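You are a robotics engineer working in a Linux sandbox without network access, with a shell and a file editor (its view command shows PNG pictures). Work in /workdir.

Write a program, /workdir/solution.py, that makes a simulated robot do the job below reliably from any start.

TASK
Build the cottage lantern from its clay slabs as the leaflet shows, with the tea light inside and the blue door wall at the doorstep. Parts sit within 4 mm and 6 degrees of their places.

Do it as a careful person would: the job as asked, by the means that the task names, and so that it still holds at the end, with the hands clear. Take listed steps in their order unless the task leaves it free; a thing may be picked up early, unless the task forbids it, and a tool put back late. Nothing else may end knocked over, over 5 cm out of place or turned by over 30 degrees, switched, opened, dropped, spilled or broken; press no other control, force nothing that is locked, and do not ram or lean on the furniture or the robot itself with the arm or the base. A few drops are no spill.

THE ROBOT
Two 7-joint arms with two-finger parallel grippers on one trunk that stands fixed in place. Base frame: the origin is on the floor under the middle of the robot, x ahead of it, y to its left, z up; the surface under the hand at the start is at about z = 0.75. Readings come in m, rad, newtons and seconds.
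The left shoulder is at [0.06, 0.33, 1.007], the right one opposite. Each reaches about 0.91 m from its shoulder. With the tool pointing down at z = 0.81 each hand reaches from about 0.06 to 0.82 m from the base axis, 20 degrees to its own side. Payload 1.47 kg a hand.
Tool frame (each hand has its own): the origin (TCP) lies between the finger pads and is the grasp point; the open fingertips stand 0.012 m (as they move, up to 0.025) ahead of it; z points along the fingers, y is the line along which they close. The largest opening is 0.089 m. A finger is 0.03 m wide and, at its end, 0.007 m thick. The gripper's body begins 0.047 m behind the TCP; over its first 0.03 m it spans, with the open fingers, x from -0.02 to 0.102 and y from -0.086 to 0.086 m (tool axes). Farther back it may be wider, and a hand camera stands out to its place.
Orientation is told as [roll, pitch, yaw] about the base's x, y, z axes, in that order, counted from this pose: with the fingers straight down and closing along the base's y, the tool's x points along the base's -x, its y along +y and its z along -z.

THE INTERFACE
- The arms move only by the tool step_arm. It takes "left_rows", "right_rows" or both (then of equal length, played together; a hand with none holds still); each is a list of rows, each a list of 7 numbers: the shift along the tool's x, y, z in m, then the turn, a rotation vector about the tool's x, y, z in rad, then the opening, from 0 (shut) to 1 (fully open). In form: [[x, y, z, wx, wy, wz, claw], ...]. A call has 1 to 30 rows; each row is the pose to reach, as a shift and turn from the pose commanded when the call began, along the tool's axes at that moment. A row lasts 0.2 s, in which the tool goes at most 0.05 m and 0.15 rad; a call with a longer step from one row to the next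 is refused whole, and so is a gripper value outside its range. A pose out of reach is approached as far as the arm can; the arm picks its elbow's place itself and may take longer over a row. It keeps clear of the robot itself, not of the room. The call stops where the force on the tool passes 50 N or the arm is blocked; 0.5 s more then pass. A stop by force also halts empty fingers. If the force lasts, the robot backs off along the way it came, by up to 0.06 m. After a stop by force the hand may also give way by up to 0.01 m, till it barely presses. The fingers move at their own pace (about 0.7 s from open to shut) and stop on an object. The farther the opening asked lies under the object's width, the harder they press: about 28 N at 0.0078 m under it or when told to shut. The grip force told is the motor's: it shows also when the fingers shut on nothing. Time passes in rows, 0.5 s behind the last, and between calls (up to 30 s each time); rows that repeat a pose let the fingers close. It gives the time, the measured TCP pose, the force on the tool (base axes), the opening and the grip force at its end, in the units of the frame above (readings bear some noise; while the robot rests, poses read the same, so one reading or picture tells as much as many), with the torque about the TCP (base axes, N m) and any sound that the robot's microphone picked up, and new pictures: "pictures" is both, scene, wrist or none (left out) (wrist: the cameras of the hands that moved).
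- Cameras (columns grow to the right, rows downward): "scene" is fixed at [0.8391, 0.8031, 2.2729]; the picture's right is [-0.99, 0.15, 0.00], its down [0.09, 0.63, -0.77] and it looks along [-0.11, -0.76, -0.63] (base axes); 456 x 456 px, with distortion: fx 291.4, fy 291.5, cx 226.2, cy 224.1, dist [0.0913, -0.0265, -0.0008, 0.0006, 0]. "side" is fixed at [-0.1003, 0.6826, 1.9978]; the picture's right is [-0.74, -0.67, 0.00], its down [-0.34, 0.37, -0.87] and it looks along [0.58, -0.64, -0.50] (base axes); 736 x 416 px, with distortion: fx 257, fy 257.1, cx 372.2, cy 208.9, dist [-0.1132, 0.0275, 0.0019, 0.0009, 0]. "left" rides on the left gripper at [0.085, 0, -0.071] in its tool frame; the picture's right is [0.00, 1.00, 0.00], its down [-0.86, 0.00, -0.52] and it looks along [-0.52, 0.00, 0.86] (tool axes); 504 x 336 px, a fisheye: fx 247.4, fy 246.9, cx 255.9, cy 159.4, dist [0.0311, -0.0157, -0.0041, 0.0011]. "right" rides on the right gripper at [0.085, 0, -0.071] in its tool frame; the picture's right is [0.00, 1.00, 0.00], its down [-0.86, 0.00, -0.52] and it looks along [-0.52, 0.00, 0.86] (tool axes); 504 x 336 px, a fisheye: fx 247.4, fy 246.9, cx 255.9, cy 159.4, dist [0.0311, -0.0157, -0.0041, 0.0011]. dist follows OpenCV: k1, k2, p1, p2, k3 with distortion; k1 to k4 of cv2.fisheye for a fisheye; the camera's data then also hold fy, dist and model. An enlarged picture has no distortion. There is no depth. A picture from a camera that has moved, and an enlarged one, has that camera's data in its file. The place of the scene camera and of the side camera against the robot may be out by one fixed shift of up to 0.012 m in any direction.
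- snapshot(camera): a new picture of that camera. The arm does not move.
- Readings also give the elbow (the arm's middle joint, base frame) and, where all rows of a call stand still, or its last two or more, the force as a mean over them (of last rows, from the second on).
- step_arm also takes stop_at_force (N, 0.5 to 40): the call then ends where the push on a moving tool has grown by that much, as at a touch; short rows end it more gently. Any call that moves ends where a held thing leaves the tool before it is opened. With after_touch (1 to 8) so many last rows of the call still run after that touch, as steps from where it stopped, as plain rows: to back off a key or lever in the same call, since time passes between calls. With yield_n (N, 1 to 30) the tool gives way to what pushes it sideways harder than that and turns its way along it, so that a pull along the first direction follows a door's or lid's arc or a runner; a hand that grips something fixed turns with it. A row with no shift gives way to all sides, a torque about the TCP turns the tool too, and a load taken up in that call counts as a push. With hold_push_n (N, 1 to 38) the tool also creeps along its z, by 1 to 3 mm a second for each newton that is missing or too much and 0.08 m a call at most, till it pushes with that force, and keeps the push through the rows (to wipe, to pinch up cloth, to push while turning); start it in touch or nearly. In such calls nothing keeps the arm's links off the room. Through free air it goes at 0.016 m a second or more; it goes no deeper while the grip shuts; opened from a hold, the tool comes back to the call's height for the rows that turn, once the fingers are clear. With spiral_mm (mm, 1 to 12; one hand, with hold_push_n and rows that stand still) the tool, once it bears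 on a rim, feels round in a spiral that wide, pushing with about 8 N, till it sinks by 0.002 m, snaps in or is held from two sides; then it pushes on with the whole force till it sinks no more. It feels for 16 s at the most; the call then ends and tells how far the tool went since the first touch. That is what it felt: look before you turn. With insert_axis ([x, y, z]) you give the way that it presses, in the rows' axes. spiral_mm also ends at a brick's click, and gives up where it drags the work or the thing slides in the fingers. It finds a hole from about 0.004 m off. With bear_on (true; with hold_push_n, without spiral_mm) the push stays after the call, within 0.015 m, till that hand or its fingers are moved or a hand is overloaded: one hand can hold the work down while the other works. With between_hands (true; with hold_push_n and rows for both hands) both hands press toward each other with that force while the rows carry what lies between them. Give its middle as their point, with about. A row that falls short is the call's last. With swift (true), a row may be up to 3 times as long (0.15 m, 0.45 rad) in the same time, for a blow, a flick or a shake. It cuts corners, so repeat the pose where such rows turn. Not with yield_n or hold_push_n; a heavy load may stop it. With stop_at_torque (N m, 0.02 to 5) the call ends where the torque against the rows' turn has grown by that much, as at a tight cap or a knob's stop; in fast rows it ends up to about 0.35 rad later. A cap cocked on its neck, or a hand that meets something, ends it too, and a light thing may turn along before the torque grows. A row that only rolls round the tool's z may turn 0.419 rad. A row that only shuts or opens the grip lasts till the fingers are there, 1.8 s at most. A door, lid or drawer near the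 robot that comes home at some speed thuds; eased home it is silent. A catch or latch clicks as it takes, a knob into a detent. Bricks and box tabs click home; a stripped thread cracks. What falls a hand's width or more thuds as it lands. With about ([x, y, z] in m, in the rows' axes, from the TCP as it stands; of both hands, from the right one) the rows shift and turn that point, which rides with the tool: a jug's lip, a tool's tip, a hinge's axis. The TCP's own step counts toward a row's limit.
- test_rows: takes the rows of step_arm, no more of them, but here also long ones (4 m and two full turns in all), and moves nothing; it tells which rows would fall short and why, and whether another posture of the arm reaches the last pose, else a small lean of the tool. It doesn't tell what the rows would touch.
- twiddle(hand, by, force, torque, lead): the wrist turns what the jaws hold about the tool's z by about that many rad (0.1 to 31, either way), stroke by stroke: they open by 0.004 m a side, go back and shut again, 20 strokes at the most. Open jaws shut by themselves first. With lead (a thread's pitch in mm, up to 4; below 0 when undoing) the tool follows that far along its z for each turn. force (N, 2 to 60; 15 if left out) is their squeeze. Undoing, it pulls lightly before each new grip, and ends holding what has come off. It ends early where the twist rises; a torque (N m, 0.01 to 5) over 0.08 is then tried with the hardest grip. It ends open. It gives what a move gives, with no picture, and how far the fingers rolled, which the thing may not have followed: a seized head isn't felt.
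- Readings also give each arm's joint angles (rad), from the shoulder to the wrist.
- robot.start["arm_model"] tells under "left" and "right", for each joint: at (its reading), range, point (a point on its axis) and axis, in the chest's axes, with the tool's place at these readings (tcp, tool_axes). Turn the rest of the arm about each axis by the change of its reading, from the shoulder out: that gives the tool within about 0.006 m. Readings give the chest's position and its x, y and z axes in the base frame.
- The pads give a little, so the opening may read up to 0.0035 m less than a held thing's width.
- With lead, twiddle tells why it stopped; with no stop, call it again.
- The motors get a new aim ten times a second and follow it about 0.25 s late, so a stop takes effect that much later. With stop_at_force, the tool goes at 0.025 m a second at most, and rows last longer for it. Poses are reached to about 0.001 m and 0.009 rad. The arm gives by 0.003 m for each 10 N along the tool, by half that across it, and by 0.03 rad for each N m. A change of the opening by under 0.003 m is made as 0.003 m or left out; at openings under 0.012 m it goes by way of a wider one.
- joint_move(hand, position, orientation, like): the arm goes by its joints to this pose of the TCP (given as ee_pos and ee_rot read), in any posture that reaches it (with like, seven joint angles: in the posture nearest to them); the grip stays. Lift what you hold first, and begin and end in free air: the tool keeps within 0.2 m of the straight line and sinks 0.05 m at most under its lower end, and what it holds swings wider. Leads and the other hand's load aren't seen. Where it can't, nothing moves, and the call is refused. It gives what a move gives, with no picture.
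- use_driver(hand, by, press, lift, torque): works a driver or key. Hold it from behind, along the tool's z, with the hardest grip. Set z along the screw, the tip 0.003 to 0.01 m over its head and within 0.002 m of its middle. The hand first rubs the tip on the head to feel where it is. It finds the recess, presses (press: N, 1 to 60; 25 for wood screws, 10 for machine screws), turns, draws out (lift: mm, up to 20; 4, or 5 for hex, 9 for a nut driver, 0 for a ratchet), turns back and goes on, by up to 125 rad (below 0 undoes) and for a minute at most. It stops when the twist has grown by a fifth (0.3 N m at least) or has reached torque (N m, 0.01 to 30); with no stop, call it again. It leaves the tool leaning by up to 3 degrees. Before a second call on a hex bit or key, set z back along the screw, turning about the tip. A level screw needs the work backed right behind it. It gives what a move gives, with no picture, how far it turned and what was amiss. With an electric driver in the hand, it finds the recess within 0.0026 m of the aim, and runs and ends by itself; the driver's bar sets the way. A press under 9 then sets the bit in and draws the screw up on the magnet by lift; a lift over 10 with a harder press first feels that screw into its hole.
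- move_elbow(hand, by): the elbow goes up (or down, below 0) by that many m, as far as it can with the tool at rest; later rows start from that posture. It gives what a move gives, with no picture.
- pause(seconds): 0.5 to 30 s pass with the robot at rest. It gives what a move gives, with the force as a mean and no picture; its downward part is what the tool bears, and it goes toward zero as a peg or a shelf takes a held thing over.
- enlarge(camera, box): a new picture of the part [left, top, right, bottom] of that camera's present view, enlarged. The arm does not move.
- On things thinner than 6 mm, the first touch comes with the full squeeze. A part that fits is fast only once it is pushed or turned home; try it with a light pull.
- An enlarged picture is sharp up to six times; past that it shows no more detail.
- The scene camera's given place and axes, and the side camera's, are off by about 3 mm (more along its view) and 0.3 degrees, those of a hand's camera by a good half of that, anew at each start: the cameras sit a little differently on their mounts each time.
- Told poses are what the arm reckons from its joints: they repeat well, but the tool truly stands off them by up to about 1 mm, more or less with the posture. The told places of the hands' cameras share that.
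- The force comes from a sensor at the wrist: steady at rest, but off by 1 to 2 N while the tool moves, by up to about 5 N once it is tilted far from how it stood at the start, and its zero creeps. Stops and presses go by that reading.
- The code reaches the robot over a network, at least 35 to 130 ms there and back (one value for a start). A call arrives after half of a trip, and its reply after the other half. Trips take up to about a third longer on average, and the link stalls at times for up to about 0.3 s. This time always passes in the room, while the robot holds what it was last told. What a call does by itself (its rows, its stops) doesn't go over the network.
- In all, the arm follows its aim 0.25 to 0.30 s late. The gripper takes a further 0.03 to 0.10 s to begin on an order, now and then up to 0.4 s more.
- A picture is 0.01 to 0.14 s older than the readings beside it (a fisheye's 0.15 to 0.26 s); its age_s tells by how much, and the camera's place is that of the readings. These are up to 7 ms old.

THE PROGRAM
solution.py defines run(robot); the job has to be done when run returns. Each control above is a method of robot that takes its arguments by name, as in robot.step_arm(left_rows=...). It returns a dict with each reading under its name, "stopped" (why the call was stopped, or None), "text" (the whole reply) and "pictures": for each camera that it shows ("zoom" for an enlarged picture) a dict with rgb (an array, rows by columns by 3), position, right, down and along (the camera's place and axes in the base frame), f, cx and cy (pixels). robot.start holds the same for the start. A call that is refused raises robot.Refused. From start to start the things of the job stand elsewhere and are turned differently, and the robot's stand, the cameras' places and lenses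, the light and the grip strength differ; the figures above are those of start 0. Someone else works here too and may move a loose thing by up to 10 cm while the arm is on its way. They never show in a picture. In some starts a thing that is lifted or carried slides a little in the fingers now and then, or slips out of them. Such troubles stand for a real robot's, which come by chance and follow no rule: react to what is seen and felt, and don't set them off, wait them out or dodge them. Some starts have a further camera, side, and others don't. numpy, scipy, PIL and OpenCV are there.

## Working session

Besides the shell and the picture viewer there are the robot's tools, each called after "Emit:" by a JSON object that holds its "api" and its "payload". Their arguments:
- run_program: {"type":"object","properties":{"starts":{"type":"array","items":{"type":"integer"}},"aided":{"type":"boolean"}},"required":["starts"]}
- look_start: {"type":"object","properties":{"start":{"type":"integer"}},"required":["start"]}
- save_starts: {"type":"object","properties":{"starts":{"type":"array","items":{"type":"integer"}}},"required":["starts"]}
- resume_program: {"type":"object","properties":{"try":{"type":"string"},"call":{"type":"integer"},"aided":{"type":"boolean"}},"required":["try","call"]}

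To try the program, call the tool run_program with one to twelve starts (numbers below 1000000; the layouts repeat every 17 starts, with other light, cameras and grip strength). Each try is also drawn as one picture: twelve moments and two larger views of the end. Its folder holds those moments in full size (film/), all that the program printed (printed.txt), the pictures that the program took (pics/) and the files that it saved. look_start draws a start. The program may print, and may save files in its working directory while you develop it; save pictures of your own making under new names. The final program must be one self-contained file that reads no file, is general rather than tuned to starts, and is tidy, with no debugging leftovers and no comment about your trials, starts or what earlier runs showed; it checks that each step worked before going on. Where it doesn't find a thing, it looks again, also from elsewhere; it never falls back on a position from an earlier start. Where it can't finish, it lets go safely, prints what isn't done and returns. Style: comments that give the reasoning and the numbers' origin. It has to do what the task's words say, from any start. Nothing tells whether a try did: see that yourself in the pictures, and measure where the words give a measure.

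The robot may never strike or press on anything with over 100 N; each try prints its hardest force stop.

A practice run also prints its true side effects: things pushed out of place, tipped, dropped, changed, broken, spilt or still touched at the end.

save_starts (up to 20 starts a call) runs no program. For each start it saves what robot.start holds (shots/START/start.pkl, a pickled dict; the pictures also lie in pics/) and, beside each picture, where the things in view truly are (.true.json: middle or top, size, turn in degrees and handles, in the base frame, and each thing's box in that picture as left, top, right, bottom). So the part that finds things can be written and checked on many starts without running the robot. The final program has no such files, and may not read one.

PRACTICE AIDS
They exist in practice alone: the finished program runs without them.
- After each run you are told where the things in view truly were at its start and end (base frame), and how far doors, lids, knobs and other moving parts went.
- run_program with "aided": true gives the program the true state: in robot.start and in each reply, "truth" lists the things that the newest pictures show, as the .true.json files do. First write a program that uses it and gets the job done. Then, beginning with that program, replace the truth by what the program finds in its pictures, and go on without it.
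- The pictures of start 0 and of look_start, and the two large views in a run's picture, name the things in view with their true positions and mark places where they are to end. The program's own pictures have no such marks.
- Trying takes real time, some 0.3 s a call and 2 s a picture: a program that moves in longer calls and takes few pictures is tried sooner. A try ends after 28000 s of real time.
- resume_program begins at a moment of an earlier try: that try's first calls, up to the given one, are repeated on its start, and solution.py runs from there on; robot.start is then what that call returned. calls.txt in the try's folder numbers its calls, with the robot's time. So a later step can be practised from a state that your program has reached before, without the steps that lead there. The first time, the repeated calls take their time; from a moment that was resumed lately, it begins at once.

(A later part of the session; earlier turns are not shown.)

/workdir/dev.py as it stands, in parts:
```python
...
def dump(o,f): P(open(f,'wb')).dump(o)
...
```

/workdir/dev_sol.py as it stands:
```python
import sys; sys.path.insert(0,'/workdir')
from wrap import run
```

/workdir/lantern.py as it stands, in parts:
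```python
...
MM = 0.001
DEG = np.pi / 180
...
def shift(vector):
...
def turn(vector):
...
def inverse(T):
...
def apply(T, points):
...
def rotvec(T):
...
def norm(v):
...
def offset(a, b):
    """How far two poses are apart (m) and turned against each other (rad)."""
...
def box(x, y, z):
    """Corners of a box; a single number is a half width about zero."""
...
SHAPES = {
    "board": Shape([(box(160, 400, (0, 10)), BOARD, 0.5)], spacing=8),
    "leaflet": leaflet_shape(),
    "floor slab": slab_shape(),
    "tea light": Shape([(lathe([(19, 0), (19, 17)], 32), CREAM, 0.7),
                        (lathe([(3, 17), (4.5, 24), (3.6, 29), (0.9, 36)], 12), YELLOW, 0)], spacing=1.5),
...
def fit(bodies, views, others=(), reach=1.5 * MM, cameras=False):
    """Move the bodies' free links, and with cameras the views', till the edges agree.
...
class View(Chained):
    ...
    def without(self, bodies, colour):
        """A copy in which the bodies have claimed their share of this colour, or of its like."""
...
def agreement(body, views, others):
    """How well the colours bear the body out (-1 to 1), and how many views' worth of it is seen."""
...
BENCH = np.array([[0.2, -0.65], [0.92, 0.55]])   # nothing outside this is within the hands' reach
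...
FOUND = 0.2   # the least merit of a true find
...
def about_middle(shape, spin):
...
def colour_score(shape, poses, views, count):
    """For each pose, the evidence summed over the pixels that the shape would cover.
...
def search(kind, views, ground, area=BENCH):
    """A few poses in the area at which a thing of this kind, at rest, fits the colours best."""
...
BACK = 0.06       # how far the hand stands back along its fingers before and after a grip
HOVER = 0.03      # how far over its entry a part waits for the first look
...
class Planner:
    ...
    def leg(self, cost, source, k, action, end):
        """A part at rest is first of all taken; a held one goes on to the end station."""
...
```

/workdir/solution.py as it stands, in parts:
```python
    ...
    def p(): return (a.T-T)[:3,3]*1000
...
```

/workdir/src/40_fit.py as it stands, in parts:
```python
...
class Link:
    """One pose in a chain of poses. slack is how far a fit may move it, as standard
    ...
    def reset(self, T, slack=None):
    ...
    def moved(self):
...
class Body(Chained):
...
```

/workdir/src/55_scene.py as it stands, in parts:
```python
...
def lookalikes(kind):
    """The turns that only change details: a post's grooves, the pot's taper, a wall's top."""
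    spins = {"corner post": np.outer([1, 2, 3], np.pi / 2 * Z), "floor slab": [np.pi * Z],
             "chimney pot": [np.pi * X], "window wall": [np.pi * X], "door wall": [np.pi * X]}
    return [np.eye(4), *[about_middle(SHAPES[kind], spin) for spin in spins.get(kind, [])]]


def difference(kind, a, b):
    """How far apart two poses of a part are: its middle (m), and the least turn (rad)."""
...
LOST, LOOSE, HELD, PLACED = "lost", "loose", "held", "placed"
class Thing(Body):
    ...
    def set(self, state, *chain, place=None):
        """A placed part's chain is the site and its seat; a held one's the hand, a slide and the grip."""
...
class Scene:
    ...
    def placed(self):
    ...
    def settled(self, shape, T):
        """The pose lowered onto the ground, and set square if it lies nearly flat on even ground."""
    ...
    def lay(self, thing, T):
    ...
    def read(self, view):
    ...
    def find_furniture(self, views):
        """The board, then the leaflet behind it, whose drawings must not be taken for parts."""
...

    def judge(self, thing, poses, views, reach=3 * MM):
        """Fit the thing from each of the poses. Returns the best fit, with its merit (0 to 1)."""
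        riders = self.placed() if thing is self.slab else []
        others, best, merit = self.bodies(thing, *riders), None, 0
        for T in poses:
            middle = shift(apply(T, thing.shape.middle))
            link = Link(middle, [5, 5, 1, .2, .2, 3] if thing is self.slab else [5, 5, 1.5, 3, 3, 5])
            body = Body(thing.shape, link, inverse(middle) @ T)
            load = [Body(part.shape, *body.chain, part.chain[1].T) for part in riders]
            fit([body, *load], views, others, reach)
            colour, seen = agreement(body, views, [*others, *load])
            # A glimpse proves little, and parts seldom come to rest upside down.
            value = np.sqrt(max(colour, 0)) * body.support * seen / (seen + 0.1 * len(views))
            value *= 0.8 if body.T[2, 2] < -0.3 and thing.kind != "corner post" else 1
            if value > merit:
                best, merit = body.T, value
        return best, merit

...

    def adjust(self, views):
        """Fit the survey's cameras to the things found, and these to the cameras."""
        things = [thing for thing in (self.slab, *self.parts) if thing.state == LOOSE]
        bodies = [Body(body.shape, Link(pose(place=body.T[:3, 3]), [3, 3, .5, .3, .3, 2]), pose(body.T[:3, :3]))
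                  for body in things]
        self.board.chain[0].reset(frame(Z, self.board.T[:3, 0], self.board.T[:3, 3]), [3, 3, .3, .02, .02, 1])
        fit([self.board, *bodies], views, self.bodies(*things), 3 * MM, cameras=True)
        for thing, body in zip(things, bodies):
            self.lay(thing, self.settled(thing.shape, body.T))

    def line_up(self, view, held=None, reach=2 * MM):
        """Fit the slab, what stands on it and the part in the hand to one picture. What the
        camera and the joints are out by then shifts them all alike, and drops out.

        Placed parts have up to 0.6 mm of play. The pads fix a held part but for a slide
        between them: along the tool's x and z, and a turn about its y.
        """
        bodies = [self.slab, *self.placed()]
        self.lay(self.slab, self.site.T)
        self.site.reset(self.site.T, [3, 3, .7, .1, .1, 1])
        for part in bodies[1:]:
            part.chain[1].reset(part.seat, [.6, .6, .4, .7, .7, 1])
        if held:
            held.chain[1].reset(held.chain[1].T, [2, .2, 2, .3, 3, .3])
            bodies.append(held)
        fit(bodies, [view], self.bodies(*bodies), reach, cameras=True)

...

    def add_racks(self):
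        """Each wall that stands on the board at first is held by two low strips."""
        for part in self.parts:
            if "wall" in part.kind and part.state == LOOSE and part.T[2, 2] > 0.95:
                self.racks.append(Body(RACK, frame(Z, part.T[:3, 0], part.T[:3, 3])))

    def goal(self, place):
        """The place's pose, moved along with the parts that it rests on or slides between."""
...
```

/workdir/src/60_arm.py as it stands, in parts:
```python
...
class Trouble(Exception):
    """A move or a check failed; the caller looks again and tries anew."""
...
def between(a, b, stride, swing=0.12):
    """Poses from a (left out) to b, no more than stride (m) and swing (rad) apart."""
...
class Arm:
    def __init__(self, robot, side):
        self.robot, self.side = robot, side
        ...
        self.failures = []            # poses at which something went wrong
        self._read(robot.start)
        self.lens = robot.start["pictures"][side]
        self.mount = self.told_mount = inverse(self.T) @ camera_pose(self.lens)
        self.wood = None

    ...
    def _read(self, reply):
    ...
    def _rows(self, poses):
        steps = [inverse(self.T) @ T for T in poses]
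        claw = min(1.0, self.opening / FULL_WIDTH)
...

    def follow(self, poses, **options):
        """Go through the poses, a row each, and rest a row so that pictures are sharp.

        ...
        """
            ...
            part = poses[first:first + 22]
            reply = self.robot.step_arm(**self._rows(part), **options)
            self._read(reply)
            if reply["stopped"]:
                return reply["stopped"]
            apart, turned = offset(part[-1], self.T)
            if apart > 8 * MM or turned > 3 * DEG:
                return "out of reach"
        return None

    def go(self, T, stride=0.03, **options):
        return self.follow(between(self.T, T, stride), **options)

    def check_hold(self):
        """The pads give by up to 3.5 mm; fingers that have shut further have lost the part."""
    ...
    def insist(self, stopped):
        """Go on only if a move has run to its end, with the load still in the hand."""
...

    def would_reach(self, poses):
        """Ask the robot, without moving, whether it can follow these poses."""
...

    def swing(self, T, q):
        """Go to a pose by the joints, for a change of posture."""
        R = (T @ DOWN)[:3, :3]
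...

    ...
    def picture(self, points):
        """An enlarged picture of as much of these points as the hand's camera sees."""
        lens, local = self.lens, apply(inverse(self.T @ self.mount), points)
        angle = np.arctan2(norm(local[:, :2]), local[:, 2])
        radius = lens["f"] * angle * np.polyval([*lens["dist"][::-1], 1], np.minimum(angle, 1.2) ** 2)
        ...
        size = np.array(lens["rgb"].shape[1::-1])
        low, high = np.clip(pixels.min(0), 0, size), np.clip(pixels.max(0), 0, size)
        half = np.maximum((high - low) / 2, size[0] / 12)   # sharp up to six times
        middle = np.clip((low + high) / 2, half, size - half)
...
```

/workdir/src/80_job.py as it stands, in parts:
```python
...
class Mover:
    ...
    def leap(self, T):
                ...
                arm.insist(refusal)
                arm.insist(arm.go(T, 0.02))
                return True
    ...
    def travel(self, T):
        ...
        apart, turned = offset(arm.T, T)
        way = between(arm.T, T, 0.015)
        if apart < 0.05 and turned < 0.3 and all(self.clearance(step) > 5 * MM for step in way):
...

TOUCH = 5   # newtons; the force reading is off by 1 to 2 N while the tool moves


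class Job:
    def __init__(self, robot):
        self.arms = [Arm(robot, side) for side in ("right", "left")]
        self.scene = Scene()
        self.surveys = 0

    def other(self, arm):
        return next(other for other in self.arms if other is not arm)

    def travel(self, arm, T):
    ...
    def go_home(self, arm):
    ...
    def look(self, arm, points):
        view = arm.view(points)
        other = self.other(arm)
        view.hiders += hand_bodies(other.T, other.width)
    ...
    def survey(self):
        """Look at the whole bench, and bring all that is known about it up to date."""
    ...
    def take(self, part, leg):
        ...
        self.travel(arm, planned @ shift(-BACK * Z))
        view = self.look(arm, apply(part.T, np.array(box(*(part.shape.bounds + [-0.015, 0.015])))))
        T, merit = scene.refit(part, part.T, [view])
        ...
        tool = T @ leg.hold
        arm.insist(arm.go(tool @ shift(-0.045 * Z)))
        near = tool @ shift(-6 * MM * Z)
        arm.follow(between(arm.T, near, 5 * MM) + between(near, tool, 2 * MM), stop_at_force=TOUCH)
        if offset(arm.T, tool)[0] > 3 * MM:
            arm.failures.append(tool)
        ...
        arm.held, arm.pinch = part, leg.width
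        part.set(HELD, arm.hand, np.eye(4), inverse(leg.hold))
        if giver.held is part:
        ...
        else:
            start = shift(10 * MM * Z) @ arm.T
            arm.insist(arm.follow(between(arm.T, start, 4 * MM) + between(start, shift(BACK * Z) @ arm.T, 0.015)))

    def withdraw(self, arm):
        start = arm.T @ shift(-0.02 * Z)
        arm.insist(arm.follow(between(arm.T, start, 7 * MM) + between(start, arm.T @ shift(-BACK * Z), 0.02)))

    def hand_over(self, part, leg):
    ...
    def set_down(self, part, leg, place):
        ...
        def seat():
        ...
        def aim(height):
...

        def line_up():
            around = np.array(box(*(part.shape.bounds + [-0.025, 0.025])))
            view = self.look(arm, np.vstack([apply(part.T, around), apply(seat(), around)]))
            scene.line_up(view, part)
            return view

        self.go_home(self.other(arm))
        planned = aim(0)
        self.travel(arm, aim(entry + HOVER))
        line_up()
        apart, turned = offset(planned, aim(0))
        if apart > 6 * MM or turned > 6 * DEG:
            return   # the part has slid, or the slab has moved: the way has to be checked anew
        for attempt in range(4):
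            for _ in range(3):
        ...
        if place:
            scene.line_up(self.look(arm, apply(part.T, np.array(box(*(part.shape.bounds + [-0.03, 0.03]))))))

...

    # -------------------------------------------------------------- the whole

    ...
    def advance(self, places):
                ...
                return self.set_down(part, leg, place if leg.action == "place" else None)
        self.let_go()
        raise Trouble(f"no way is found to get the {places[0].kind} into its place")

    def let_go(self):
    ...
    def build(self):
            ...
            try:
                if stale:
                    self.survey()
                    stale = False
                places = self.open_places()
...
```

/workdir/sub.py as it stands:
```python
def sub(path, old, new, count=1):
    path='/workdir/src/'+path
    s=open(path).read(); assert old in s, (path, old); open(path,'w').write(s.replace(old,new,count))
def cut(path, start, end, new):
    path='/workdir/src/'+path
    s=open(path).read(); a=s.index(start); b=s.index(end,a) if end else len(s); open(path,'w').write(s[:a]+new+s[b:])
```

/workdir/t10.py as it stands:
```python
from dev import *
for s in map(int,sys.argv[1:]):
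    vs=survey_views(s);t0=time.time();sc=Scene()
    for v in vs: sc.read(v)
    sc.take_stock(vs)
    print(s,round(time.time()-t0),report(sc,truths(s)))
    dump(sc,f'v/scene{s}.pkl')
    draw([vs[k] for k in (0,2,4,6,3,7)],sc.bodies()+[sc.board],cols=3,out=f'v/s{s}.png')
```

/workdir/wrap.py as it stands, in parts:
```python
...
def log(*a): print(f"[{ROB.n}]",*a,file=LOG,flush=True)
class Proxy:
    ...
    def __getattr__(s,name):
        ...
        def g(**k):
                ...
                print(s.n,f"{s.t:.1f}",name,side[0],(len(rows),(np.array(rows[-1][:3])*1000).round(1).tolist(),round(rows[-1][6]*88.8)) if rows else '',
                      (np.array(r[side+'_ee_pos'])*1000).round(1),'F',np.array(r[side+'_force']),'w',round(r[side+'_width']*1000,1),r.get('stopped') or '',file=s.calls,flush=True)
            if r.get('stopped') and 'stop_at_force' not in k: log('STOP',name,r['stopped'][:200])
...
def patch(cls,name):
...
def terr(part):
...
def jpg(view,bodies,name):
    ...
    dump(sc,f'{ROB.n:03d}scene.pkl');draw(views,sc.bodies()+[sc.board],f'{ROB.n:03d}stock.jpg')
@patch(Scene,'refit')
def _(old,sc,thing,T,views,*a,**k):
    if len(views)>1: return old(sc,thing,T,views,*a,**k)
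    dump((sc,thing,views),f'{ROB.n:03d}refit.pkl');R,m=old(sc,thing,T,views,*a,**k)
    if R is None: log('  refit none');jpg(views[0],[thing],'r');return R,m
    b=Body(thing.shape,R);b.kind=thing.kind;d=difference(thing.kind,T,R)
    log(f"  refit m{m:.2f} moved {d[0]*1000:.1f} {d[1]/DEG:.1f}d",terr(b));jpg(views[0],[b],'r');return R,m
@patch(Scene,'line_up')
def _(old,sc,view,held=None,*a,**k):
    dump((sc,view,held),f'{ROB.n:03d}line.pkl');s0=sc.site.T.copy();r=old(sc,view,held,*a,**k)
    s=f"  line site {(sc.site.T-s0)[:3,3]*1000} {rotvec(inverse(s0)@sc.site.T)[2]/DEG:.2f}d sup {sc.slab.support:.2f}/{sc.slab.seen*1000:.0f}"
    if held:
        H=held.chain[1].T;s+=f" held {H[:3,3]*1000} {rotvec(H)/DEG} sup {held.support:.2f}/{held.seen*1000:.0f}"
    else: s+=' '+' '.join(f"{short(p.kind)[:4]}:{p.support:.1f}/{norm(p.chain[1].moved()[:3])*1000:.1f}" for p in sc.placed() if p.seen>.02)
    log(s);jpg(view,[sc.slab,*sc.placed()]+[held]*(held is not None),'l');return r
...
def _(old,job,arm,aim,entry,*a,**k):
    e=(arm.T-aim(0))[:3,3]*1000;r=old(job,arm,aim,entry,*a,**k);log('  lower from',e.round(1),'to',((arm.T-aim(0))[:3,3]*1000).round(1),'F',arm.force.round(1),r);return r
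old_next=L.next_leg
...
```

```bash
cd /workdir && python - <<'EOF'
from sub import *
# ---- arm: rows count from the commanded pose
sub('60_arm.py','''        self._read(robot.start)
''','''        self._read(robot.start)
        self.aim = self.T             # the pose last commanded; the tool rests within 0.6 mm of it
''')
sub('60_arm.py','steps = [inverse(self.T) @ T for T in poses]','steps = [inverse(self.aim) @ T for T in poses]')
cut('60_arm.py','''            reply = self.robot.step_arm(''','''    def go(''','''            reply = self.robot.step_arm(**self._rows(part), **options)
            self._read(reply)
            way = [T for a, b in zip([self.aim, *part], part) for T in between(a, b, 0.3 * MM)]
            self.aim = min(way, key=lambda T: norm((T - self.T)[:3, 3])) if reply["stopped"] else part[-1]
            apart, turned = offset(self.aim, self.T)
            if apart > 5 * MM or turned > 3 * DEG:
                self.aim = self.T
                return reply["stopped"] or "out of reach"
            if reply["stopped"]:
                return reply["stopped"]
        return None

''')
sub('60_arm.py','return self.follow(between(self.T, T, stride), **options)','return self.follow(between(self.aim, T, stride), **options)')
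sub('60_arm.py','''        self._read(reply)
        return reply["stopped"]

    def open(self, width):
        self.opening = width
        self.follow([self.T])''','''        self._read(reply)
        self.aim = self.T if reply["stopped"] else T
        return reply["stopped"]

    def open(self, width):
        if width != self.opening:
            self.opening = width
            self.follow([self.aim])''')
cut('60_arm.py','    def would_reach(','    def swing(','')
sub('60_arm.py','''        lens, local = self.lens, apply(inverse(self.T @ self.mount), points)
''','''        palm_edge = apply(self.T, np.array([35, 0, -46]) * MM)
        lens, local = self.lens, apply(inverse(self.T @ self.mount), np.vstack([points, palm_edge]))
''')
sub('60_arm.py','''        low, high = np.clip(pixels.min(0), 0, size), np.clip(pixels.max(0), 0, size)
''','''        low, high = np.clip([pixels[:-1].min(0), pixels[:-1].max(0)], 0, [size[0], pixels[-1, 1]])
''')
# ---- scene
cut('55_scene.py','    def judge(','    def adjust(','''    def fitted(self, thing, T, views, reach):
        """A copy of the thing, fitted from this pose, with its colour score and its merit."""
        riders = self.placed() if thing is self.slab else []
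        others, middle = self.bodies(thing, *riders), shift(apply(T, thing.shape.middle))
        link = Link(middle, [5, 5, 1, .2, .2, 3] if thing is self.slab else [5, 5, 1.5, 3, 3, 5])
        body = Body(thing.shape, link, inverse(middle) @ T)
        load = [Body(part.shape, *body.chain, part.chain[1].T) for part in riders]
        fit([body, *load], views, others, reach)
        body.colour, body.views = agreement(body, views, [*others, *load])
        # A glimpse proves little, and parts seldom come to rest upside down.
        body.weight = body.views / (body.views + 0.1 * len(views))
        body.weight *= 0.8 if body.T[2, 2] < -0.3 and thing.kind != "corner post" else 1
        body.merit = np.sqrt(max(body.colour, 0)) * body.support * body.weight
        return body

    def refit(self, thing, T, views, reach=3 * MM):
        """Fit the thing near this pose, then see which way round it is: the way that accounts
        for the most edges, if it beats the present one by 8 mm of them."""
        body = self.fitted(thing, T, views, reach)
        ways = [body, *[self.fitted(thing, body.T @ same, views, MM) for same in lookalikes(thing.kind)]]
        return max(ways, key=lambda way: way.seen * (way.support - 0.5 * body.support) * way.weight + 8 * MM * (way is body))

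    def find(self, thing, views, area=BENCH):
        """Seek the thing among the colours that nothing else accounts for."""
        views = [view.without(self.bodies(thing), thing.shape.colour) for view in views]
        finds = [self.fitted(thing, T, views, 3 * MM) for T in search(thing.kind, views, self.ground, area)]
        best = max(finds, key=lambda body: body.merit, default=None)
        if best and best.merit > FOUND:
            self.lay(thing, self.settled(thing.shape, self.refit(thing, best.T, views, MM).T))

''')
sub('55_scene.py','return [np.eye(4), *[about_middle(SHAPES[kind], spin) for spin in spins.get(kind, [])]]','return [about_middle(SHAPES[kind], spin) for spin in spins.get(kind, [])]')
cut('55_scene.py','    def line_up(','    def add_racks(','''    def line_up(self, view, held=None, slack=(.8, .2, .6, .3, .6, .3)):
        """Fit the slab, what stands on it and the part in the hand to one picture. What the
        camera and the joints are out by then shifts them all alike, and drops out.

        Placed parts have up to 0.6 mm of play. The pads fix a held part but for a slide
        between them: along the tool's x and z, and a turn about its y.
        """
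        bodies = [self.slab, *self.placed()]
        self.lay(self.slab, self.site.T)
        self.site.reset(self.site.T, [3, 3, .7, .1, .1, 1])
        for part in bodies[1:]:
            part.chain[1].reset(part.seat, [.6, .6, .4, .7, .7, 1])
        if held:
            held.chain[1].reset(np.eye(4), slack)
            bodies.append(held)
        fit(bodies, [view], self.bodies(*bodies), 2 * MM, cameras=True)

    def follow_slide(self, part, view):
        """Find the held part anew if it has slid in the fingers. Returns whether it is seen."""
        hand, _, grip = part.chain
        others = self.bodies(part)

        def fitted(slide, reach):
            body = Body(part.shape, hand.T, Link(slide, [3, .2, 3, .3, 4, .3]), grip.T)
            fit([body], [view], others, reach)
            body.merit = body.support * np.sqrt(max(agreement(body, [view], others)[0] + 0.4, 0) / 1.4)
            return body

        best = fitted(np.eye(4), 2 * MM)
        if best.merit < 0.55:
            slides = np.array([shift([x * MM, 0, z * MM]) @ turn(angle * DEG * Y) for x, z, angle in
                               itertools.product(range(-15, 16, 3), range(-9, 22, 3), range(-60, 61, 4))])
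            poses = hand.T @ slides @ grip.T
            scores = colour_score(part.shape, poses, [view.without(others, part.shape.colour)], 300)
            finds = [fitted(slides[k], 3 * MM) for k in np.argsort(-scores)[:48:4]]
            best = max([best, *finds], key=lambda body: body.merit + 0.05 * (body is best))
        if norm(apply(best.T, part.shape.hull) - apply(hand.T @ grip.T, part.shape.hull)).max() > 4 * MM:
            part.set(HELD, hand, np.eye(4), inverse(hand.T) @ best.T)
        return best.merit > FOUND

    def take_stock(self, views):
        """Check each loose thing against a survey's views, then seek those that are lost."""
        if self.board is None:
            self.find_furniture(views)
        if self.board is None:
            raise Trouble("the board isn't found")
        for thing in (self.slab, *self.parts):
            if thing.state == LOOSE:
                body = self.refit(thing, thing.T, views)
                self.lay(thing, self.settled(thing.shape, body.T)) if body.merit > FOUND else thing.set(LOST)
        if self.slab.state == LOST:
            self.find(self.slab, views)
        if self.slab.state == LOST:
            raise Trouble("the floor slab isn't found")
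        self.adjust(views)
        for part in self.parts:
            if part.state == LOST:
                self.find(part, views)
        self.adjust(views)
        if not self.racks:
            self.add_racks()

''')
# ---- job
cut('80_job.py','''        view = self.look(arm, apply(part.T, np.array(box(*(part.shape.bounds + [-0.015''','''        arm.insist(arm.go(tool @ shift(-0.045''','''        body = scene.refit(part, part.T, [self.look(arm, surroundings(part.shape, part.T, 0.015))])
        if not borne_out(body):
            part.set(part.state if part.state == HELD else LOST)
            raise Trouble(f"the {part.kind} isn't where it was")
        T = scene.settled(part.shape, body.T) if part.state == LOOSE else body.T
        tool = T @ leg.hold
        apart, turned = offset(planned, tool)
        if part.state == LOOSE:
            scene.lay(part, T)
            part.lay = T
        if apart > 6 * MM or turned > 8 * DEG:   # the hold has to be chosen anew
            if part.state == HELD:
                part.set(HELD, giver.hand, np.eye(4), inverse(giver.T) @ T)
            return
''')
sub('80_job.py','between(arm.T, near, 5 * MM)','between(arm.aim, near, 5 * MM)')
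sub('80_job.py','part.set(HELD, arm.hand, np.eye(4), inverse(leg.hold))','part.set(HELD, arm.hand, np.eye(4), shift(miss * [1, 0, 1]) @ inverse(leg.hold))')
sub('80_job.py','''        if offset(arm.T, tool)[0] > 3 * MM:''','''        miss = apply(inverse(arm.T), tool[:3, 3])
        if norm(miss) > 3 * MM:''')
sub('80_job.py','''            start = shift(10 * MM * Z) @ arm.T
            arm.insist(arm.follow(between(arm.T, start, 4 * MM) + between(start, shift(BACK * Z) @ arm.T, 0.015)))
''','''            arm.insist(arm.follow([shift(height * Z) @ arm.aim for height in EASING]))
''')
sub('80_job.py','''        start = arm.T @ shift(-0.02 * Z)
        arm.insist(arm.follow(between(arm.T, start, 7 * MM) + between(start, arm.T @ shift(-BACK * Z), 0.02)))
''','''        arm.insist(arm.follow([arm.aim @ shift(-back * Z) for back in EASING]))
''')
sub('80_job.py','''TOUCH = 5   # newtons; the force reading is off by 1 to 2 N while the tool moves
''','''TOUCH = 5   # newtons; the force reading is off by 1 to 2 N while the tool moves
EASING = BACK * np.array([0.05, 0.12, 0.22, 0.36, 0.55, 0.78, 1])   # a gentle start from a part


def surroundings(shape, T, margin):
    return apply(T, np.array(box(*(shape.bounds + [-margin, margin]))))


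def borne_out(body):
    """Whether a close look shows the thing. Shade may spoil its colour, so the edges decide."""
    return body.support * np.sqrt(max(body.colour + 0.6, 0) / 1.6) > 0.3
''')
cut('80_job.py','''        def line_up():''','''        for attempt in range(4):''','''        def line_up():
            view = self.look(arm, np.vstack([apply(part.T, part.shape.hull), surroundings(part.shape, seat(), 0.025)]))
            if not scene.follow_slide(part, view):
                print(f"The {part.kind} is hard to make out in the fingers.")
            scene.line_up(view, part)

        self.go_home(self.other(arm))
        planned = aim(0)
        self.travel(arm, aim(entry + HOVER))
        line_up()
        apart, turned = offset(planned, aim(0))
        if apart > 6 * MM or turned > 6 * DEG:
            return   # the part has slid, or the slab has moved: the way has to be checked anew
''')
cut('80_job.py','''            scene.line_up(self.look(arm, apply(part.T, np.array(box(*(part.shape.bounds + [-0.03''','''    # -------------------------------------------------------------- the whole''','''            self.check_seat(arm, part)

    def check_seat(self, arm, part):
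        """A part that isn't within 3 mm and 4.5 degrees (3/4 of what is asked) is loose again."""
        scene, place = self.scene, part.place
        view = self.look(arm, surroundings(part.shape, part.T, 0.03))
        scene.line_up(view)
        finds = [scene.refit(part, part.T, [view])]
        if finds[0].support < 0.7:
            finds += [scene.refit(part, shift(share * place.entry * Z) @ part.T, [view]) for share in (0.5, 1)]
        body = max(finds, key=lambda body: body.support + 0.1 * (body is finds[0]))
        if not borne_out(body):
            part.set(LOST, part.T)
            raise Trouble(f"the {part.kind} hasn't stayed in its place")
        apart, turned = difference(part.kind, scene.goal(place), body.T)
        if apart > 3 * MM or turned > 4.5 * DEG:
            scene.lay(part, body.T)

    def lower(self, arm, aim, entry):
        """Go down till the part bears on something. Returns whether that is its seat."""
        for _ in range(4):
            heights = [arm.aim[2, 3] - aim(0)[2, 3]]
            while heights[-1] > -2.5 * MM:
                # Slowly wherever a touch is to be expected: the arm stops 0.3 s late.
                heights.append(heights[-1] - (4 * MM if 8 * MM < heights[-1] < entry - 5 * MM else 1.5 * MM))
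            arm.follow([aim(height) for height in heights], stop_at_force=TOUCH)
            arm.check_hold()
            height = arm.T[2, 3] - aim(0)[2, 3]
            if height < 3.5 * MM:
                return True
            if height > entry - 2 * MM:
                break
        return False

''')
sub('80_job.py','''                if stale:
                    self.survey()''','''                if stale:
                    self.let_go()
                    self.survey()''')
sub('80_job.py','''        self.let_go()
        raise Trouble(f"no way''','''        raise Trouble(f"no way''')
sub('80_job.py','''        way = between(arm.T, T, 0.015)''','''        way = between(arm.aim, T, 0.015)''')
sub('80_job.py','''                arm.insist(arm.go(T, 0.02))''','''                if end[0]:
                    arm.insist(arm.go(T, 0.02))''')
sub('80_job.py','''        view = arm.view(points)
''','''        view = arm.view(points)
''')
s=open('wrap.py').read()
a=s.index("@patch(Scene,'refit')");b=s.index("@patch(Scene,'line_up')")
s=s[:a]+'''@patch(Scene,'refit')
def _(old,sc,thing,T,views,*a,**k):
    if len(views)>1: return old(sc,thing,T,views,*a,**k)
    if thing.state!=PLACED: dump((sc,thing,views),f'{ROB.n:03d}refit.pkl')
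    b=old(sc,thing,T,views,*a,**k);b.kind=thing.kind;d=difference(thing.kind,T,b.T)
    log(f"  {'check' if thing.state==PLACED else 'refit'} s{b.support:.2f} c{b.colour:.2f} moved {d[0]*1000:.1f} {d[1]/DEG:.1f}d",terr(b))
    if thing.state!=PLACED: jpg(views[0],[b],'r')
    return b
@patch(Scene,'follow_slide')
def _(old,sc,part,view):
    dump((sc,view,part),f'{ROB.n:03d}line.pkl');g=part.chain[2].T.copy();r=old(sc,part,view);H=part.chain[2].T@inverse(g)
    if norm(H[:3,3])>1e-5: log('  SLID',H[:3,3]*1000,rotvec(H)/DEG,r)
    return r
'''+s[b:]
s=s.replace("dump((sc,view,held),f'{ROB.n:03d}line.pkl');s0","held or dump((sc,view,held),f'{ROB.n:03d}line.pkl');s0")
s=s.replace('''s=f"  line site {(sc.site.T-s0)[:3,3]*1000} {rotvec(inverse(s0)@sc.site.T)[2]/DEG:.2f}d sup {sc.slab.support:.2f}/{sc.slab.seen*1000:.0f}"''','''s=f"  line {norm((sc.site.T-s0)[:3,3])*1000:.1f} {rotvec(inverse(s0)@sc.site.T)[2]/DEG:.1f}d s{sc.slab.support:.2f}/{sc.slab.seen*1000:.0f}"''')
s=s.replace('''H=held.chain[1].T;s+=f" held {H[:3,3]*1000} {rotvec(H)/DEG} sup {held.support:.2f}/{held.seen*1000:.0f}"''','''m=held.chain[1].moved();s+=f" held {m[0]*1000:.1f} {m[2]*1000:.1f} {m[4]/DEG:.1f}d s{held.support:.2f}"''')
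s=s.replace("for p in sc.placed() if p.seen>.02)","for p in sc.placed() if p.seen>.03 and (p.support<.55 or norm(p.chain[1].moved()[:3])>.0015))")
s=s.replace("r.get('stopped') or '',file","(r.get('stopped') or '')[:70],file")
s=s.replace("""e=(arm.T-aim(0))[:3,3]*1000;r=old(job,arm,aim,entry,*a,**k);log('  lower from',e.round(1),'to',((arm.T-aim(0))[:3,3]*1000).round(1),'F',arm.force.round(1),r);return r""",
"""n=ROB.n;r=old(job,arm,aim,entry,*a,**k);log('  lower',ROB.n-n,'to',((arm.T-aim(0))[:3,3]*1000).round(1),'F',arm.force.round(0),'' if r else 'BLOCKED');return r""")
open('wrap.py','w').write(s)
EOF
cp dev_sol.py solution.py; sh build.sh; python -c "import wrap" && python t10.py 0
```

```text
0 15 med 1.7 chimney roof@[ 636 -413  801]t0 crested roof@[ 655 -326  795]t0 gable:err3/0d chimney pot@[ 537 -385  772]t0
```

Emit:
{"api": "run_program", "payload": {"starts": [0,3], "aided": true}}

```text
start 0: the program ran to its end; ended at 836 s after 485 calls; force stops 0; side effects: none; picture: runs/013_start0/film.png
truly, at the start (base frame, m): green floor slab middle [0.62, -0.076, 0.773], turned -90.0 degrees; battery tea light middle [0.481, -0.153, 0.778], turned 165.0 degrees; brown corner post middle [0.532, -0.466, 0.806], turned -31.0 degrees; brown corner post middle [0.397, -0.199, 0.796], turned 54.0 degrees; brown corner post middle [0.535, -0.21, 0.806], turned -40.0 degrees; brown corner post middle [0.718, -0.551, 0.762], turned -7.0 degrees; door wall middle [0.537, 0.119, 0.779], turned -90.0 degrees; long grey wall middle [0.467, 0.12, 0.779], turned -90.0 degrees; short grey wall middle [0.467, 0.25, 0.779], turned -90.0 degrees; short grey wall middle [0.537, 0.249, 0.779], turned -90.0 degrees; window wall middle [0.607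, 0.119, 0.779], turned -90.0 degrees; window wall middle [0.677, 0.118, 0.779], turned -90.0 degrees; gable wall middle [0.607, 0.249, 0.795], turned -90.0 degrees; gable wall middle [0.677, 0.248, 0.795], turned -90.0 degrees; ridge beam middle [0.445, -0.033, 0.778], turned -56.0 degrees; crested roof piece middle [0.655, -0.236, 0.795], turned -90.0 degrees
truly, at the end (base frame, m): green floor slab middle [0.621, -0.076, 0.773], turned -90.0 degrees; battery tea light middle [0.621, -0.075, 0.796], turned 146.0 degrees; brown corner post middle [0.579, -0.014, 0.812], turned 90.0 degrees; brown corner post middle [0.663, -0.014, 0.812], turned 0.0 degrees; brown corner post middle [0.664, -0.138, 0.813], turned -90.0 degrees; brown corner post middle [0.577, -0.138, 0.812], turned 180.0 degrees; door wall middle [0.579, -0.077, 0.801], turned -91.0 degrees; long grey wall middle [0.664, -0.076, 0.801], turned 90.0 degrees; short grey wall middle [0.621, -0.138, 0.801], turned 0.0 degrees; short grey wall middle [0.622, -0.014, 0.801], turned 180.0 degrees; window wall middle [0.664, -0.076, 0.839], turned -89.0 degrees; window wall middle [0.578, -0.077, 0.839], turned 89.0 degrees; gable wall middle [0.622, -0.014, 0.855], turned -180.0 degrees; gable wall middle [0.623, -0.138, 0.855], turned 179.0 degrees; ridge beam middle [0.623, -0.075, 0.891], turned 90.0 degrees; crested roof piece middle [0.623, -0.131, 0.888], turned -89.0 degrees
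[137] Looking again: the left arm stopped: it found no way there; nothing moved
[318] Looking again: no way is found to get the gable wall into its place
calls 485 sim 836 real 530

start 3: the program ran to its end; ended at 899 s after 522 calls; force stops 0; side effects: none; picture: runs/013_start3/film.png
truly, at the start (base frame, m): green floor slab middle [0.683, -0.101, 0.773], turned -90.0 degrees; battery tea light middle [0.461, -0.199, 0.773], turned -178.0 degrees; brown corner post middle [0.688, -0.415, 0.806], turned 87.0 degrees; brown corner post middle [0.564, -0.349, 0.806], turned 109.0 degrees; brown corner post middle [0.574, -0.164, 0.806], turned 164.0 degrees; brown corner post middle [0.638, -0.342, 0.806], turned -2.0 degrees; door wall middle [0.597, 0.094, 0.779], turned -90.0 degrees; long grey wall middle [0.527, 0.094, 0.779], turned -90.0 degrees; short grey wall middle [0.527, 0.224, 0.779], turned -90.0 degrees; short grey wall middle [0.597, 0.224, 0.779], turned -90.0 degrees; window wall middle [0.667, 0.094, 0.779], turned -90.0 degrees; window wall middle [0.737, 0.094, 0.779], turned -90.0 degrees; gable wall middle [0.667, 0.224, 0.795], turned -90.0 degrees; gable wall middle [0.737, 0.224, 0.795], turned -90.0 degrees; ridge beam middle [0.526, -0.183, 0.778], turned 86.0 degrees; crested roof piece middle [0.718, -0.261, 0.795], turned -90.0 degrees
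truly, at the end (base frame, m): green floor slab middle [0.683, -0.101, 0.773], turned -90.0 degrees; battery tea light middle [0.683, -0.101, 0.796], turned 28.0 degrees; brown corner post middle [0.641, -0.039, 0.812], turned 90.0 degrees; brown corner post middle [0.725, -0.163, 0.812], turned -90.0 degrees; brown corner post middle [0.641, -0.163, 0.812], turned -180.0 degrees; brown corner post middle [0.725, -0.039, 0.812], turned 0.0 degrees; door wall middle [0.641, -0.101, 0.801], turned 90.0 degrees; long grey wall middle [0.725, -0.101, 0.801], turned -90.0 degrees; short grey wall middle [0.684, -0.163, 0.801], turned -180.0 degrees; short grey wall middle [0.683, -0.039, 0.801], turned 0.0 degrees; window wall middle [0.725, -0.101, 0.839], turned -90.0 degrees; window wall middle [0.641, -0.102, 0.839], turned -90.0 degrees; gable wall middle [0.683, -0.164, 0.855], turned 0.0 degrees; gable wall middle [0.682, -0.039, 0.855], turned 0.0 degrees; ridge beam middle [0.682, -0.1, 0.891], turned -90.0 degrees; crested roof piece middle [0.718, -0.261, 0.795], turned -90.0 degrees
[65] Looking again: the corner post has slipped out of the fingers
[281] Looking again: the window wall has slipped out of the fingers
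[375] Looking again: the left arm stopped: it found no way there; nothing moved
[469] Looking again: the fingers met something on their way to the crested roof
[495] Looking again: the fingers met something on their way to the crested roof
[521] Looking again: the fingers met something on their way to the crested roof
calls 522 sim 899 real 523
```

```bash
cd /workdir && ls runs | tail -4 && cut -c1-150 runs/013_start0/log.txt | sed -n '/^\[1[23][0-9]\]/p;/^\[3[0-2][0-9]\]/p' | head -40; echo ...; cut -c1-150 runs/013_start0/log.txt | tail -42
```

```text
011_start0
012_start0
013_start0
013_start3
[123]   refit s0.85 c0.64 moved 1.2 90.4d [-1.  -0.6  0.6]
[123] post hand over:l c6.5 t52 w24 at [ 444.   23. 1022.] 2s
[127]   refit s0.93 c0.63 moved 1.2 0.6d [-1.1  0.1  0.1]
[133] post place:l c0.8 t15 w24 at [ 576. -137.  843.] 0s
[134] REFUSED joint_move it found no way there; nothing moved
[136] REFUSED joint_move it found no way there; nothing moved
[137] REFUSED joint_move it found no way there; nothing moved
[137] SAY Looking again: the left arm stopped: it found no way there; nothing moved
[302]   line 1.5 -0.0d s0.68/396 held -1.2 -0.3 -0.3d s0.87
[304]   line 0.3 -0.0d s0.70/417 held -1.4 0.0 0.1d s0.83
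[306]   line 0.4 -0.1d s0.66/412 held -1.4 0.0 -0.2d s0.85
[307]   lower 1 to [ 0.1 -0.6 36.8] F [-1. -0.  0.] BLOCKED
[309]   line 0.3 0.0d s0.66/410 held -1.4 0.0 -0.1d s0.88
[311]   line 0.3 0.1d s0.67/407 held -1.4 0.1 -0.0d s0.88
[312]   lower 1 to [ 0.2 -0.4 36.4] F [-1. -0. -0.] BLOCKED
[314]   line 0.5 0.0d s0.65/415 held -1.4 0.1 -0.1d s0.86
[315]   lower 1 to [-0.  -0.7 -0.3] F [-2.  0.  2.] 
[318]   line 0.3 0.1d s0.68/446 long:0.6/2.0 shor:0.5/1.0
[318]   check s0.92 c0.91 moved 2.2 2.0d [-1.4 -3.3  1.1]
[318] gable NO LEG
[318] gable NO LEG
[318] SAY Looking again: no way is found to get the gable wall into its place
...
[404]   SLID [-0.81 -0.05  2.85] [-0.34  2.23  0.15] True
[404]   line 0.9 0.0d s0.59/549 held 0.1 0.1 0.1d s0.77
[406]   line 0.7 -0.0d s0.53/536 held 0.0 0.1 0.2d s0.73
[407]   lower 1 to [ 0.6  0.5 -0.3] F [-1.  0.  1.] 
[410]   line 0.9 -0.0d s0.63/591 long:0.4/0.0 post:0.4/0.7
[410]   check s0.74 c0.87 moved 1.0 1.0d [-2.2 -1.   1.6]
[410] crested roof take:r c0.8 t0 w10 at [ 656. -325.  842.] 0s
[414]   refit s0.74 c0.97 moved 4.4 0.5d [-0.5 93.4 -1.3]
[418] crested roof place:r c0.6 t0 w10 at [624. -20. 933.] 0s
[422]   line 0.5 0.2d s0.62/474 held 1.6 0.1 0.3d s0.76
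[424]   line 0.4 -0.2d s0.63/509 held 1.6 -0.0 0.2d s0.72
[426]   line 0.5 0.0d s0.65/514 held 1.6 -0.2 0.2d s0.73
[428]   line 0.6 0.0d s0.63/514 held 1.6 -0.0 0.3d s0.71
[429]   lower 1 to [0.3 0.5 0.5] F [-1. -0.  4.] 
[432]   line 1.2 -0.0d s0.67/617 post:0.3/0.3
[432]   check s0.68 c0.93 moved 0.7 0.1d [  30.9 -217.2  -92.6]
[432]   check s0.64 c0.92 moved 7.8 0.1d [  31.  -217.5  -93.2]
[432]   check s0.46 c0.71 moved 7.2 3.6d [  30.2 -221.3 -104.3]
[432] crested roof take:r c0.5 t0 w10 at [ 656. -235.  842.] 0s
[436]   refit s0.70 c0.96 moved 1.6 0.3d [-1.2  0.5 -0.9]
[440] crested roof place:r c0.3 t0 w10 at [ 625. -130.  933.] 0s
[444]   line 1.9 -0.2d s0.53/486 held -0.3 -0.1 0.3d s0.74
[446]   line 0.6 0.3d s0.57/517 held -0.1 -0.1 0.1d s0.77
[447]   lower 1 to [0.3 0.3 0.9] F [-1.  0.  1.] 
[450]   line 0.9 -0.1d s0.58/651 wind:0.5/0.6 post:0.4/0.1 post:0.4/0.2
[450]   check s0.70 c0.93 moved 0.8 0.1d [-2.   0.3 -0.3]
[450] chimney roof take:r c0.5 t0 w22 at [ 637. -413.  837.] 0s
[453]   refit s0.76 c0.84 moved 1.3 0.1d 
[457] chimney roof place:r c0.3 t0 w22 at [625. -76. 929.] 0s
[461]   line 1.6 0.2d s0.68/257 held -0.2 -0.1 0.1d s0.74
[463]   line 1.4 0.0d s0.71/163 held -0.2 0.3 -0.0d s0.75
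[464]   lower 1 to [ 0.3  0.1 -0.8] F [-2.  0.  3.] 
[467]   line 0.9 -0.2d s0.78/168 
[467]   check s0.80 c0.85 moved 0.2 0.1d 
[467] chimney pot take:r c1.7 t0 w21 at [ 538. -385.  797.] 8s
[471]   refit s0.90 c0.91 moved 2.0 0.7d 
[475] chimney pot place:r c1.0 t0 w21 at [624. -74. 960.] 0s
[478]   line 1.3 0.1d s0.00/0 held -0.7 -0.1 0.1d s0.85
[480]   line 0.4 0.1d s0.00/0 held -0.8 -0.1 0.1d s0.83
[481]   lower 1 to [-0.1 -0.1  0.8] F [-1.  0.  1.] 
[484]   line 0.9 0.2d s0.00/0 
[484]   check s0.91 c0.92 moved 0.2 0.1d 
```

View /workdir/runs/013_start0/film.png

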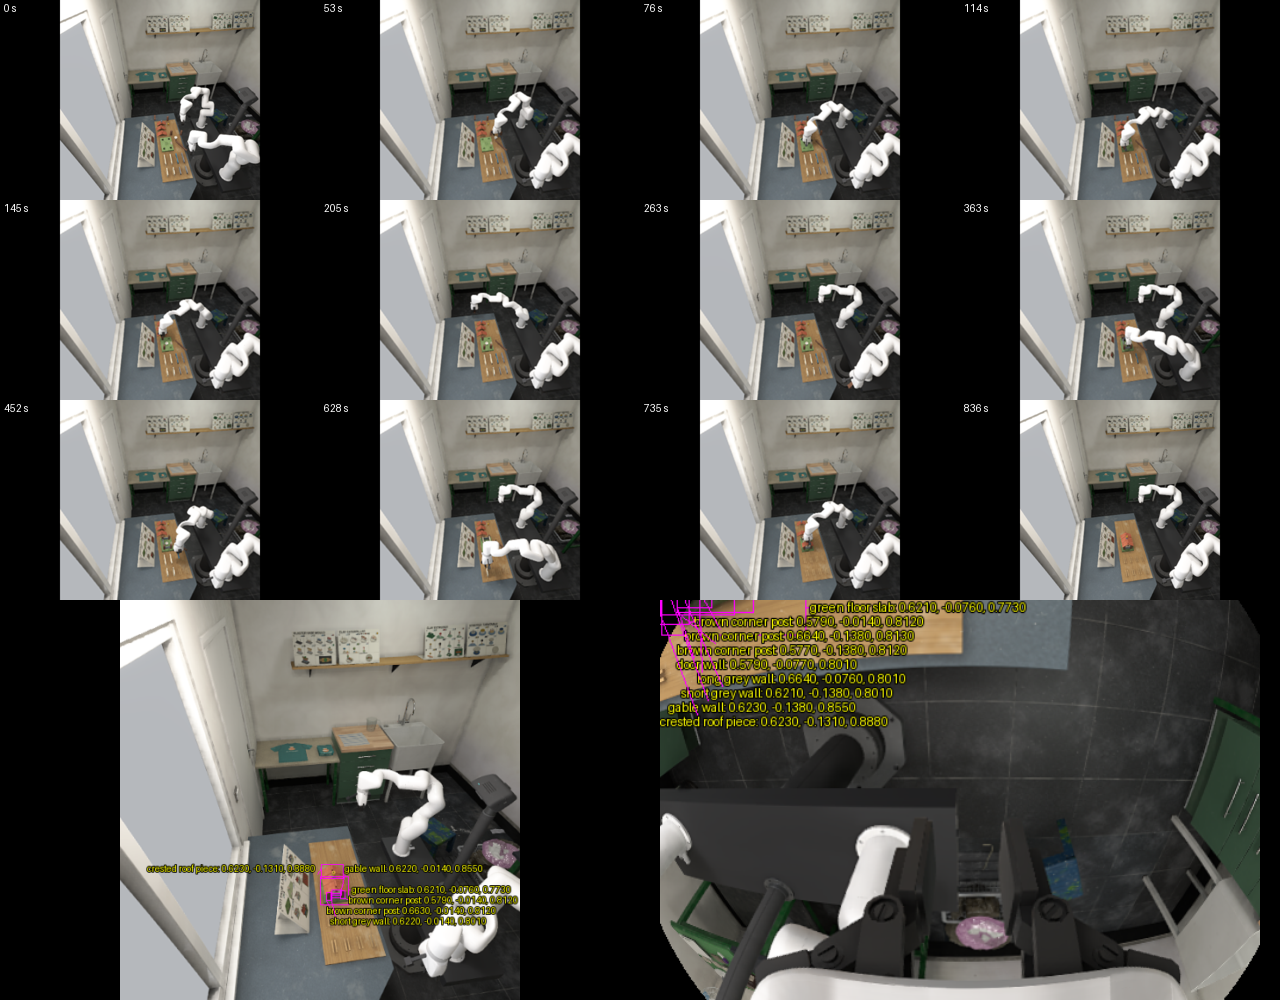

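```bash
cd /workdir && grep -h "stock" runs/013_start0/log.txt runs/013_start3/log.txt | cut -c1-330; echo; grep -v "  line\|  check\|stock" runs/013_start3/log.txt | cut -c1-130 | sed -n '1,200p' | grep -v "lower 1 to.*\] $\|lower 2 to.*\] $" | grep -v "refit s0.[6-9].*moved [012]\.. [012]\.[0-9]d"
```

```text
[20] stock med 1.8 chimney roof@[ 636 -413  801]t0 crested roof@[ 656 -326  795]t0 chimney pot@[ 537 -385  772]t0
[147] stock med 1.0 beam:err4/7d chimney roof@[ 637 -413  801]t0 crested roof@[ 656 -326  795]t0 post:err1/151d gable:LOST gable:LOST chimney pot@[ 538 -385  772]t0
[338] stock med 1.5 chimney roof@[ 637 -413  801]t0 crested roof@[ 656 -325  795]t0 chimney pot@[ 538 -385  772]t0
[20] stock med 1.6 beam:err2/6d chimney roof@[ 718 -262  801]t0 crested roof@[ 802 -397  790]t4 crested roof@[ 673 -515  790]t5 chimney pot@[ 557 -392  771]t0
[83] stock med 1.5 beam:err2/7d chimney roof@[ 718 -262  801]t0 crested roof@[ 805 -397  791]t4 crested roof@[ 674 -515  790]t5 chimney pot@[ 558 -392  772]t0
[302] stock med 1.3 beam:err2/7d chimney roof@[ 718 -262  801]t0 crested roof@[ 804 -397  791]t4 crested roof@[ 673 -514  790]t4 chimney pot@[ 558 -392  772]t0
[403] stock med 1.7 beam:err2/7d chimney roof@[ 718 -263  801]t0 crested roof@[ 802 -397  790]t4 crested roof@[ 672 -511  793]t1 chimney pot@[ 557 -392  772]t0
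[488] stock med 1.1 chimney roof@[ 718 -262  801]t0 crested roof@[ 802 -396  791]t4 crested roof@[ 672 -511  793]t2 chimney pot@[ 557 -391  772]t0
[513] stock med 1.1 chimney roof@[ 718 -262  801]t0 crested roof@[ 803 -396  791]t4 crested roof@[ 673 -510  794]t1 chimney pot@[ 557 -392  772]t0

[20] tea light take:r c1.9 t20 w38 at [ 454. -200.  788.] 3s
[29] tea light place:r c0.8 t0 w38 at [ 682. -102.  813.] 0s
[39] post take:r c1.2 t0 w24 at [ 563. -351.  837.] 0s
[47] post place:r c1.0 t0 w24 at [ 724. -164.  844.] 0s
[57] post take:r c1.4 t15 w24 at [ 634. -343.  837.] 0s
[65] STOP step_arm stopped in row 8 (right hand): the held thing left the tool; the commanded pose is now the measured one
[65] SAY Looking again: the corner post has slipped out of the fingers
[83] post take:r c1.4 t15 w24 at [ 625. -350.  837.] 0s
[92] post place:r c0.9 t15 w24 at [722. -40. 844.] 0s
[102] post take:r c0.5 t0 w24 at [ 574. -166.  851.] 0s
[110] post place:r c0.3 t0 w24 at [ 640. -164.  857.] 0s
[120] post take:r c0.5 t0 w24 at [ 688. -417.  838.] 0s
[123]   refit s0.92 c0.91 moved 3.0 0.6d [ 1.2 -1.2 -0.3]
[127] post place:r c0.3 t0 w24 at [640. -40. 843.] 0s
[137] long grey take:r c2.4 t15 w8 at [527.  88. 803.] 0s
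[145] long grey place:r c1.9 t15 w8 at [ 724. -104.  825.] 0s
[155] short grey take:l c6.1 t0 w8 at [526. 222. 804.] 5s
[165] short grey park:l c5.8 t0 w8 at [497.  -3. 804.] 1s
[174] short grey take:r c0.6 t0 w8 at [497.  -3. 804.] 0s
[184] short grey place:r c0.3 t0 w8 at [ 684. -164.  826.] 0s
[196] short grey take:l c7.6 t0 w8 at [597. 223. 809.] 3s
[205] short grey park:l c6.9 t0 w8 at [497.  -4. 809.] 1s
[214] short grey take:r c1.6 t0 w8 at [497.  -3. 804.] 0s
[224] short grey place:r c1.4 t0 w8 at [681. -40. 826.] 0s
[234] door take:r c1.2 t0 w8 at [597.  92. 804.] 0s
[243] door place:r c0.5 t0 w8 at [ 642. -101.  826.] 0s
[253] window take:r c3.4 t15 w8 at [667.  89. 803.] 0s
[262] window place:r c1.7 t15 w8 at [ 724. -103.  863.] 0s
[273] window take:l c3.3 t15 w8 at [737.  97. 803.] 0s
[281] STOP step_arm stopped in row 8 (left hand): the held thing left the tool; the commanded pose is now the measured one
[281] SAY Looking again: the window wall has slipped out of the fingers
[302] window take:l c3.2 t15 w8 at [737.  97. 803.] 0s
[310] window place:l c1.7 t15 w8 at [640. -99. 864.] 0s
[321] gable take:l c5.3 t30 w8 at [666. 232. 826.] 0s
[329] gable place:l c3.7 t30 w8 at [ 673. -164.  886.] 0s
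[331] REFUSED joint_move it found no way there; nothing moved
[333] REFUSED joint_move it found no way there; nothing moved
[335] REFUSED joint_move it found no way there; nothing moved
[337] REFUSED joint_move it found no way there; nothing moved
[339] REFUSED joint_move it found no way there; nothing moved
[341] REFUSED joint_move it found no way there; nothing moved
[343] REFUSED joint_move it found no way there; nothing moved
[345] REFUSED joint_move it found no way there; nothing moved
[347] REFUSED joint_move it found no way there; nothing moved
[349] REFUSED joint_move it found no way there; nothing moved
[351] REFUSED joint_move it found no way there; nothing moved
[353] REFUSED joint_move it found no way there; nothing moved
[355] REFUSED joint_move it found no way there; nothing moved
[357] REFUSED joint_move it found no way there; nothing moved
[359] REFUSED joint_move it found no way there; nothing moved
[361] REFUSED joint_move it found no way there; nothing moved
[363] REFUSED joint_move it found no way there; nothing moved
[365] REFUSED joint_move it found no way there; nothing moved
[367] REFUSED joint_move it found no way there; nothing moved
[369] REFUSED joint_move it found no way there; nothing moved
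[371] REFUSED joint_move it found no way there; nothing moved
[372] REFUSED joint_move it found no way there; nothing moved
[374] REFUSED joint_move it found no way there; nothing moved
[375] REFUSED joint_move it found no way there; nothing moved
[375] SAY Looking again: the left arm stopped: it found no way there; nothing moved
[403] gable take:r c0.7 t0 w8 at [517. -45. 824.] 0s
[412] gable place:r c0.4 t0 w8 at [ 682. -165.  883.] 0s
[423] gable take:l c2.2 t15 w8 at [737. 226. 823.] 0s
[432] gable place:l c1.2 t15 w8 at [678. -39. 884.] 0s
[443] beam take:r c1.8 t6 w14 at [ 524. -185.  793.] 0s
[448]   refit s0.60 c0.93 moved 0.3 3.8d [0.2 2.  0.2]
[452] beam place:r c0.7 t0 w14 at [ 682. -103.  905.] 0s
[462] crested roof take:r c0.9 t1 w10 at [ 672. -512.  840.] 0s
[466]   refit s0.58 c0.75 moved 2.6 1.7d [ 47.6 249.    4. ]
[469] SAY Looking again: the fingers met something on their way to the crested roof
[488] crested roof take:r c0.9 t2 w10 at [ 673. -512.  840.] 0s
[492]   refit s0.55 c0.78 moved 2.9 1.5d [ 45.1 248.3   4.5]
[495] SAY Looking again: the fingers met something on their way to the crested roof
[513] crested roof take:r c3.7 t30 w10 at [ 665. -512.  839.] 0s
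[518]   refit s0.64 c0.84 moved 3.4 1.0d [ 47.1 248.7   4.1]
[521] SAY Looking again: the fingers met something on their way to the crested roof
```

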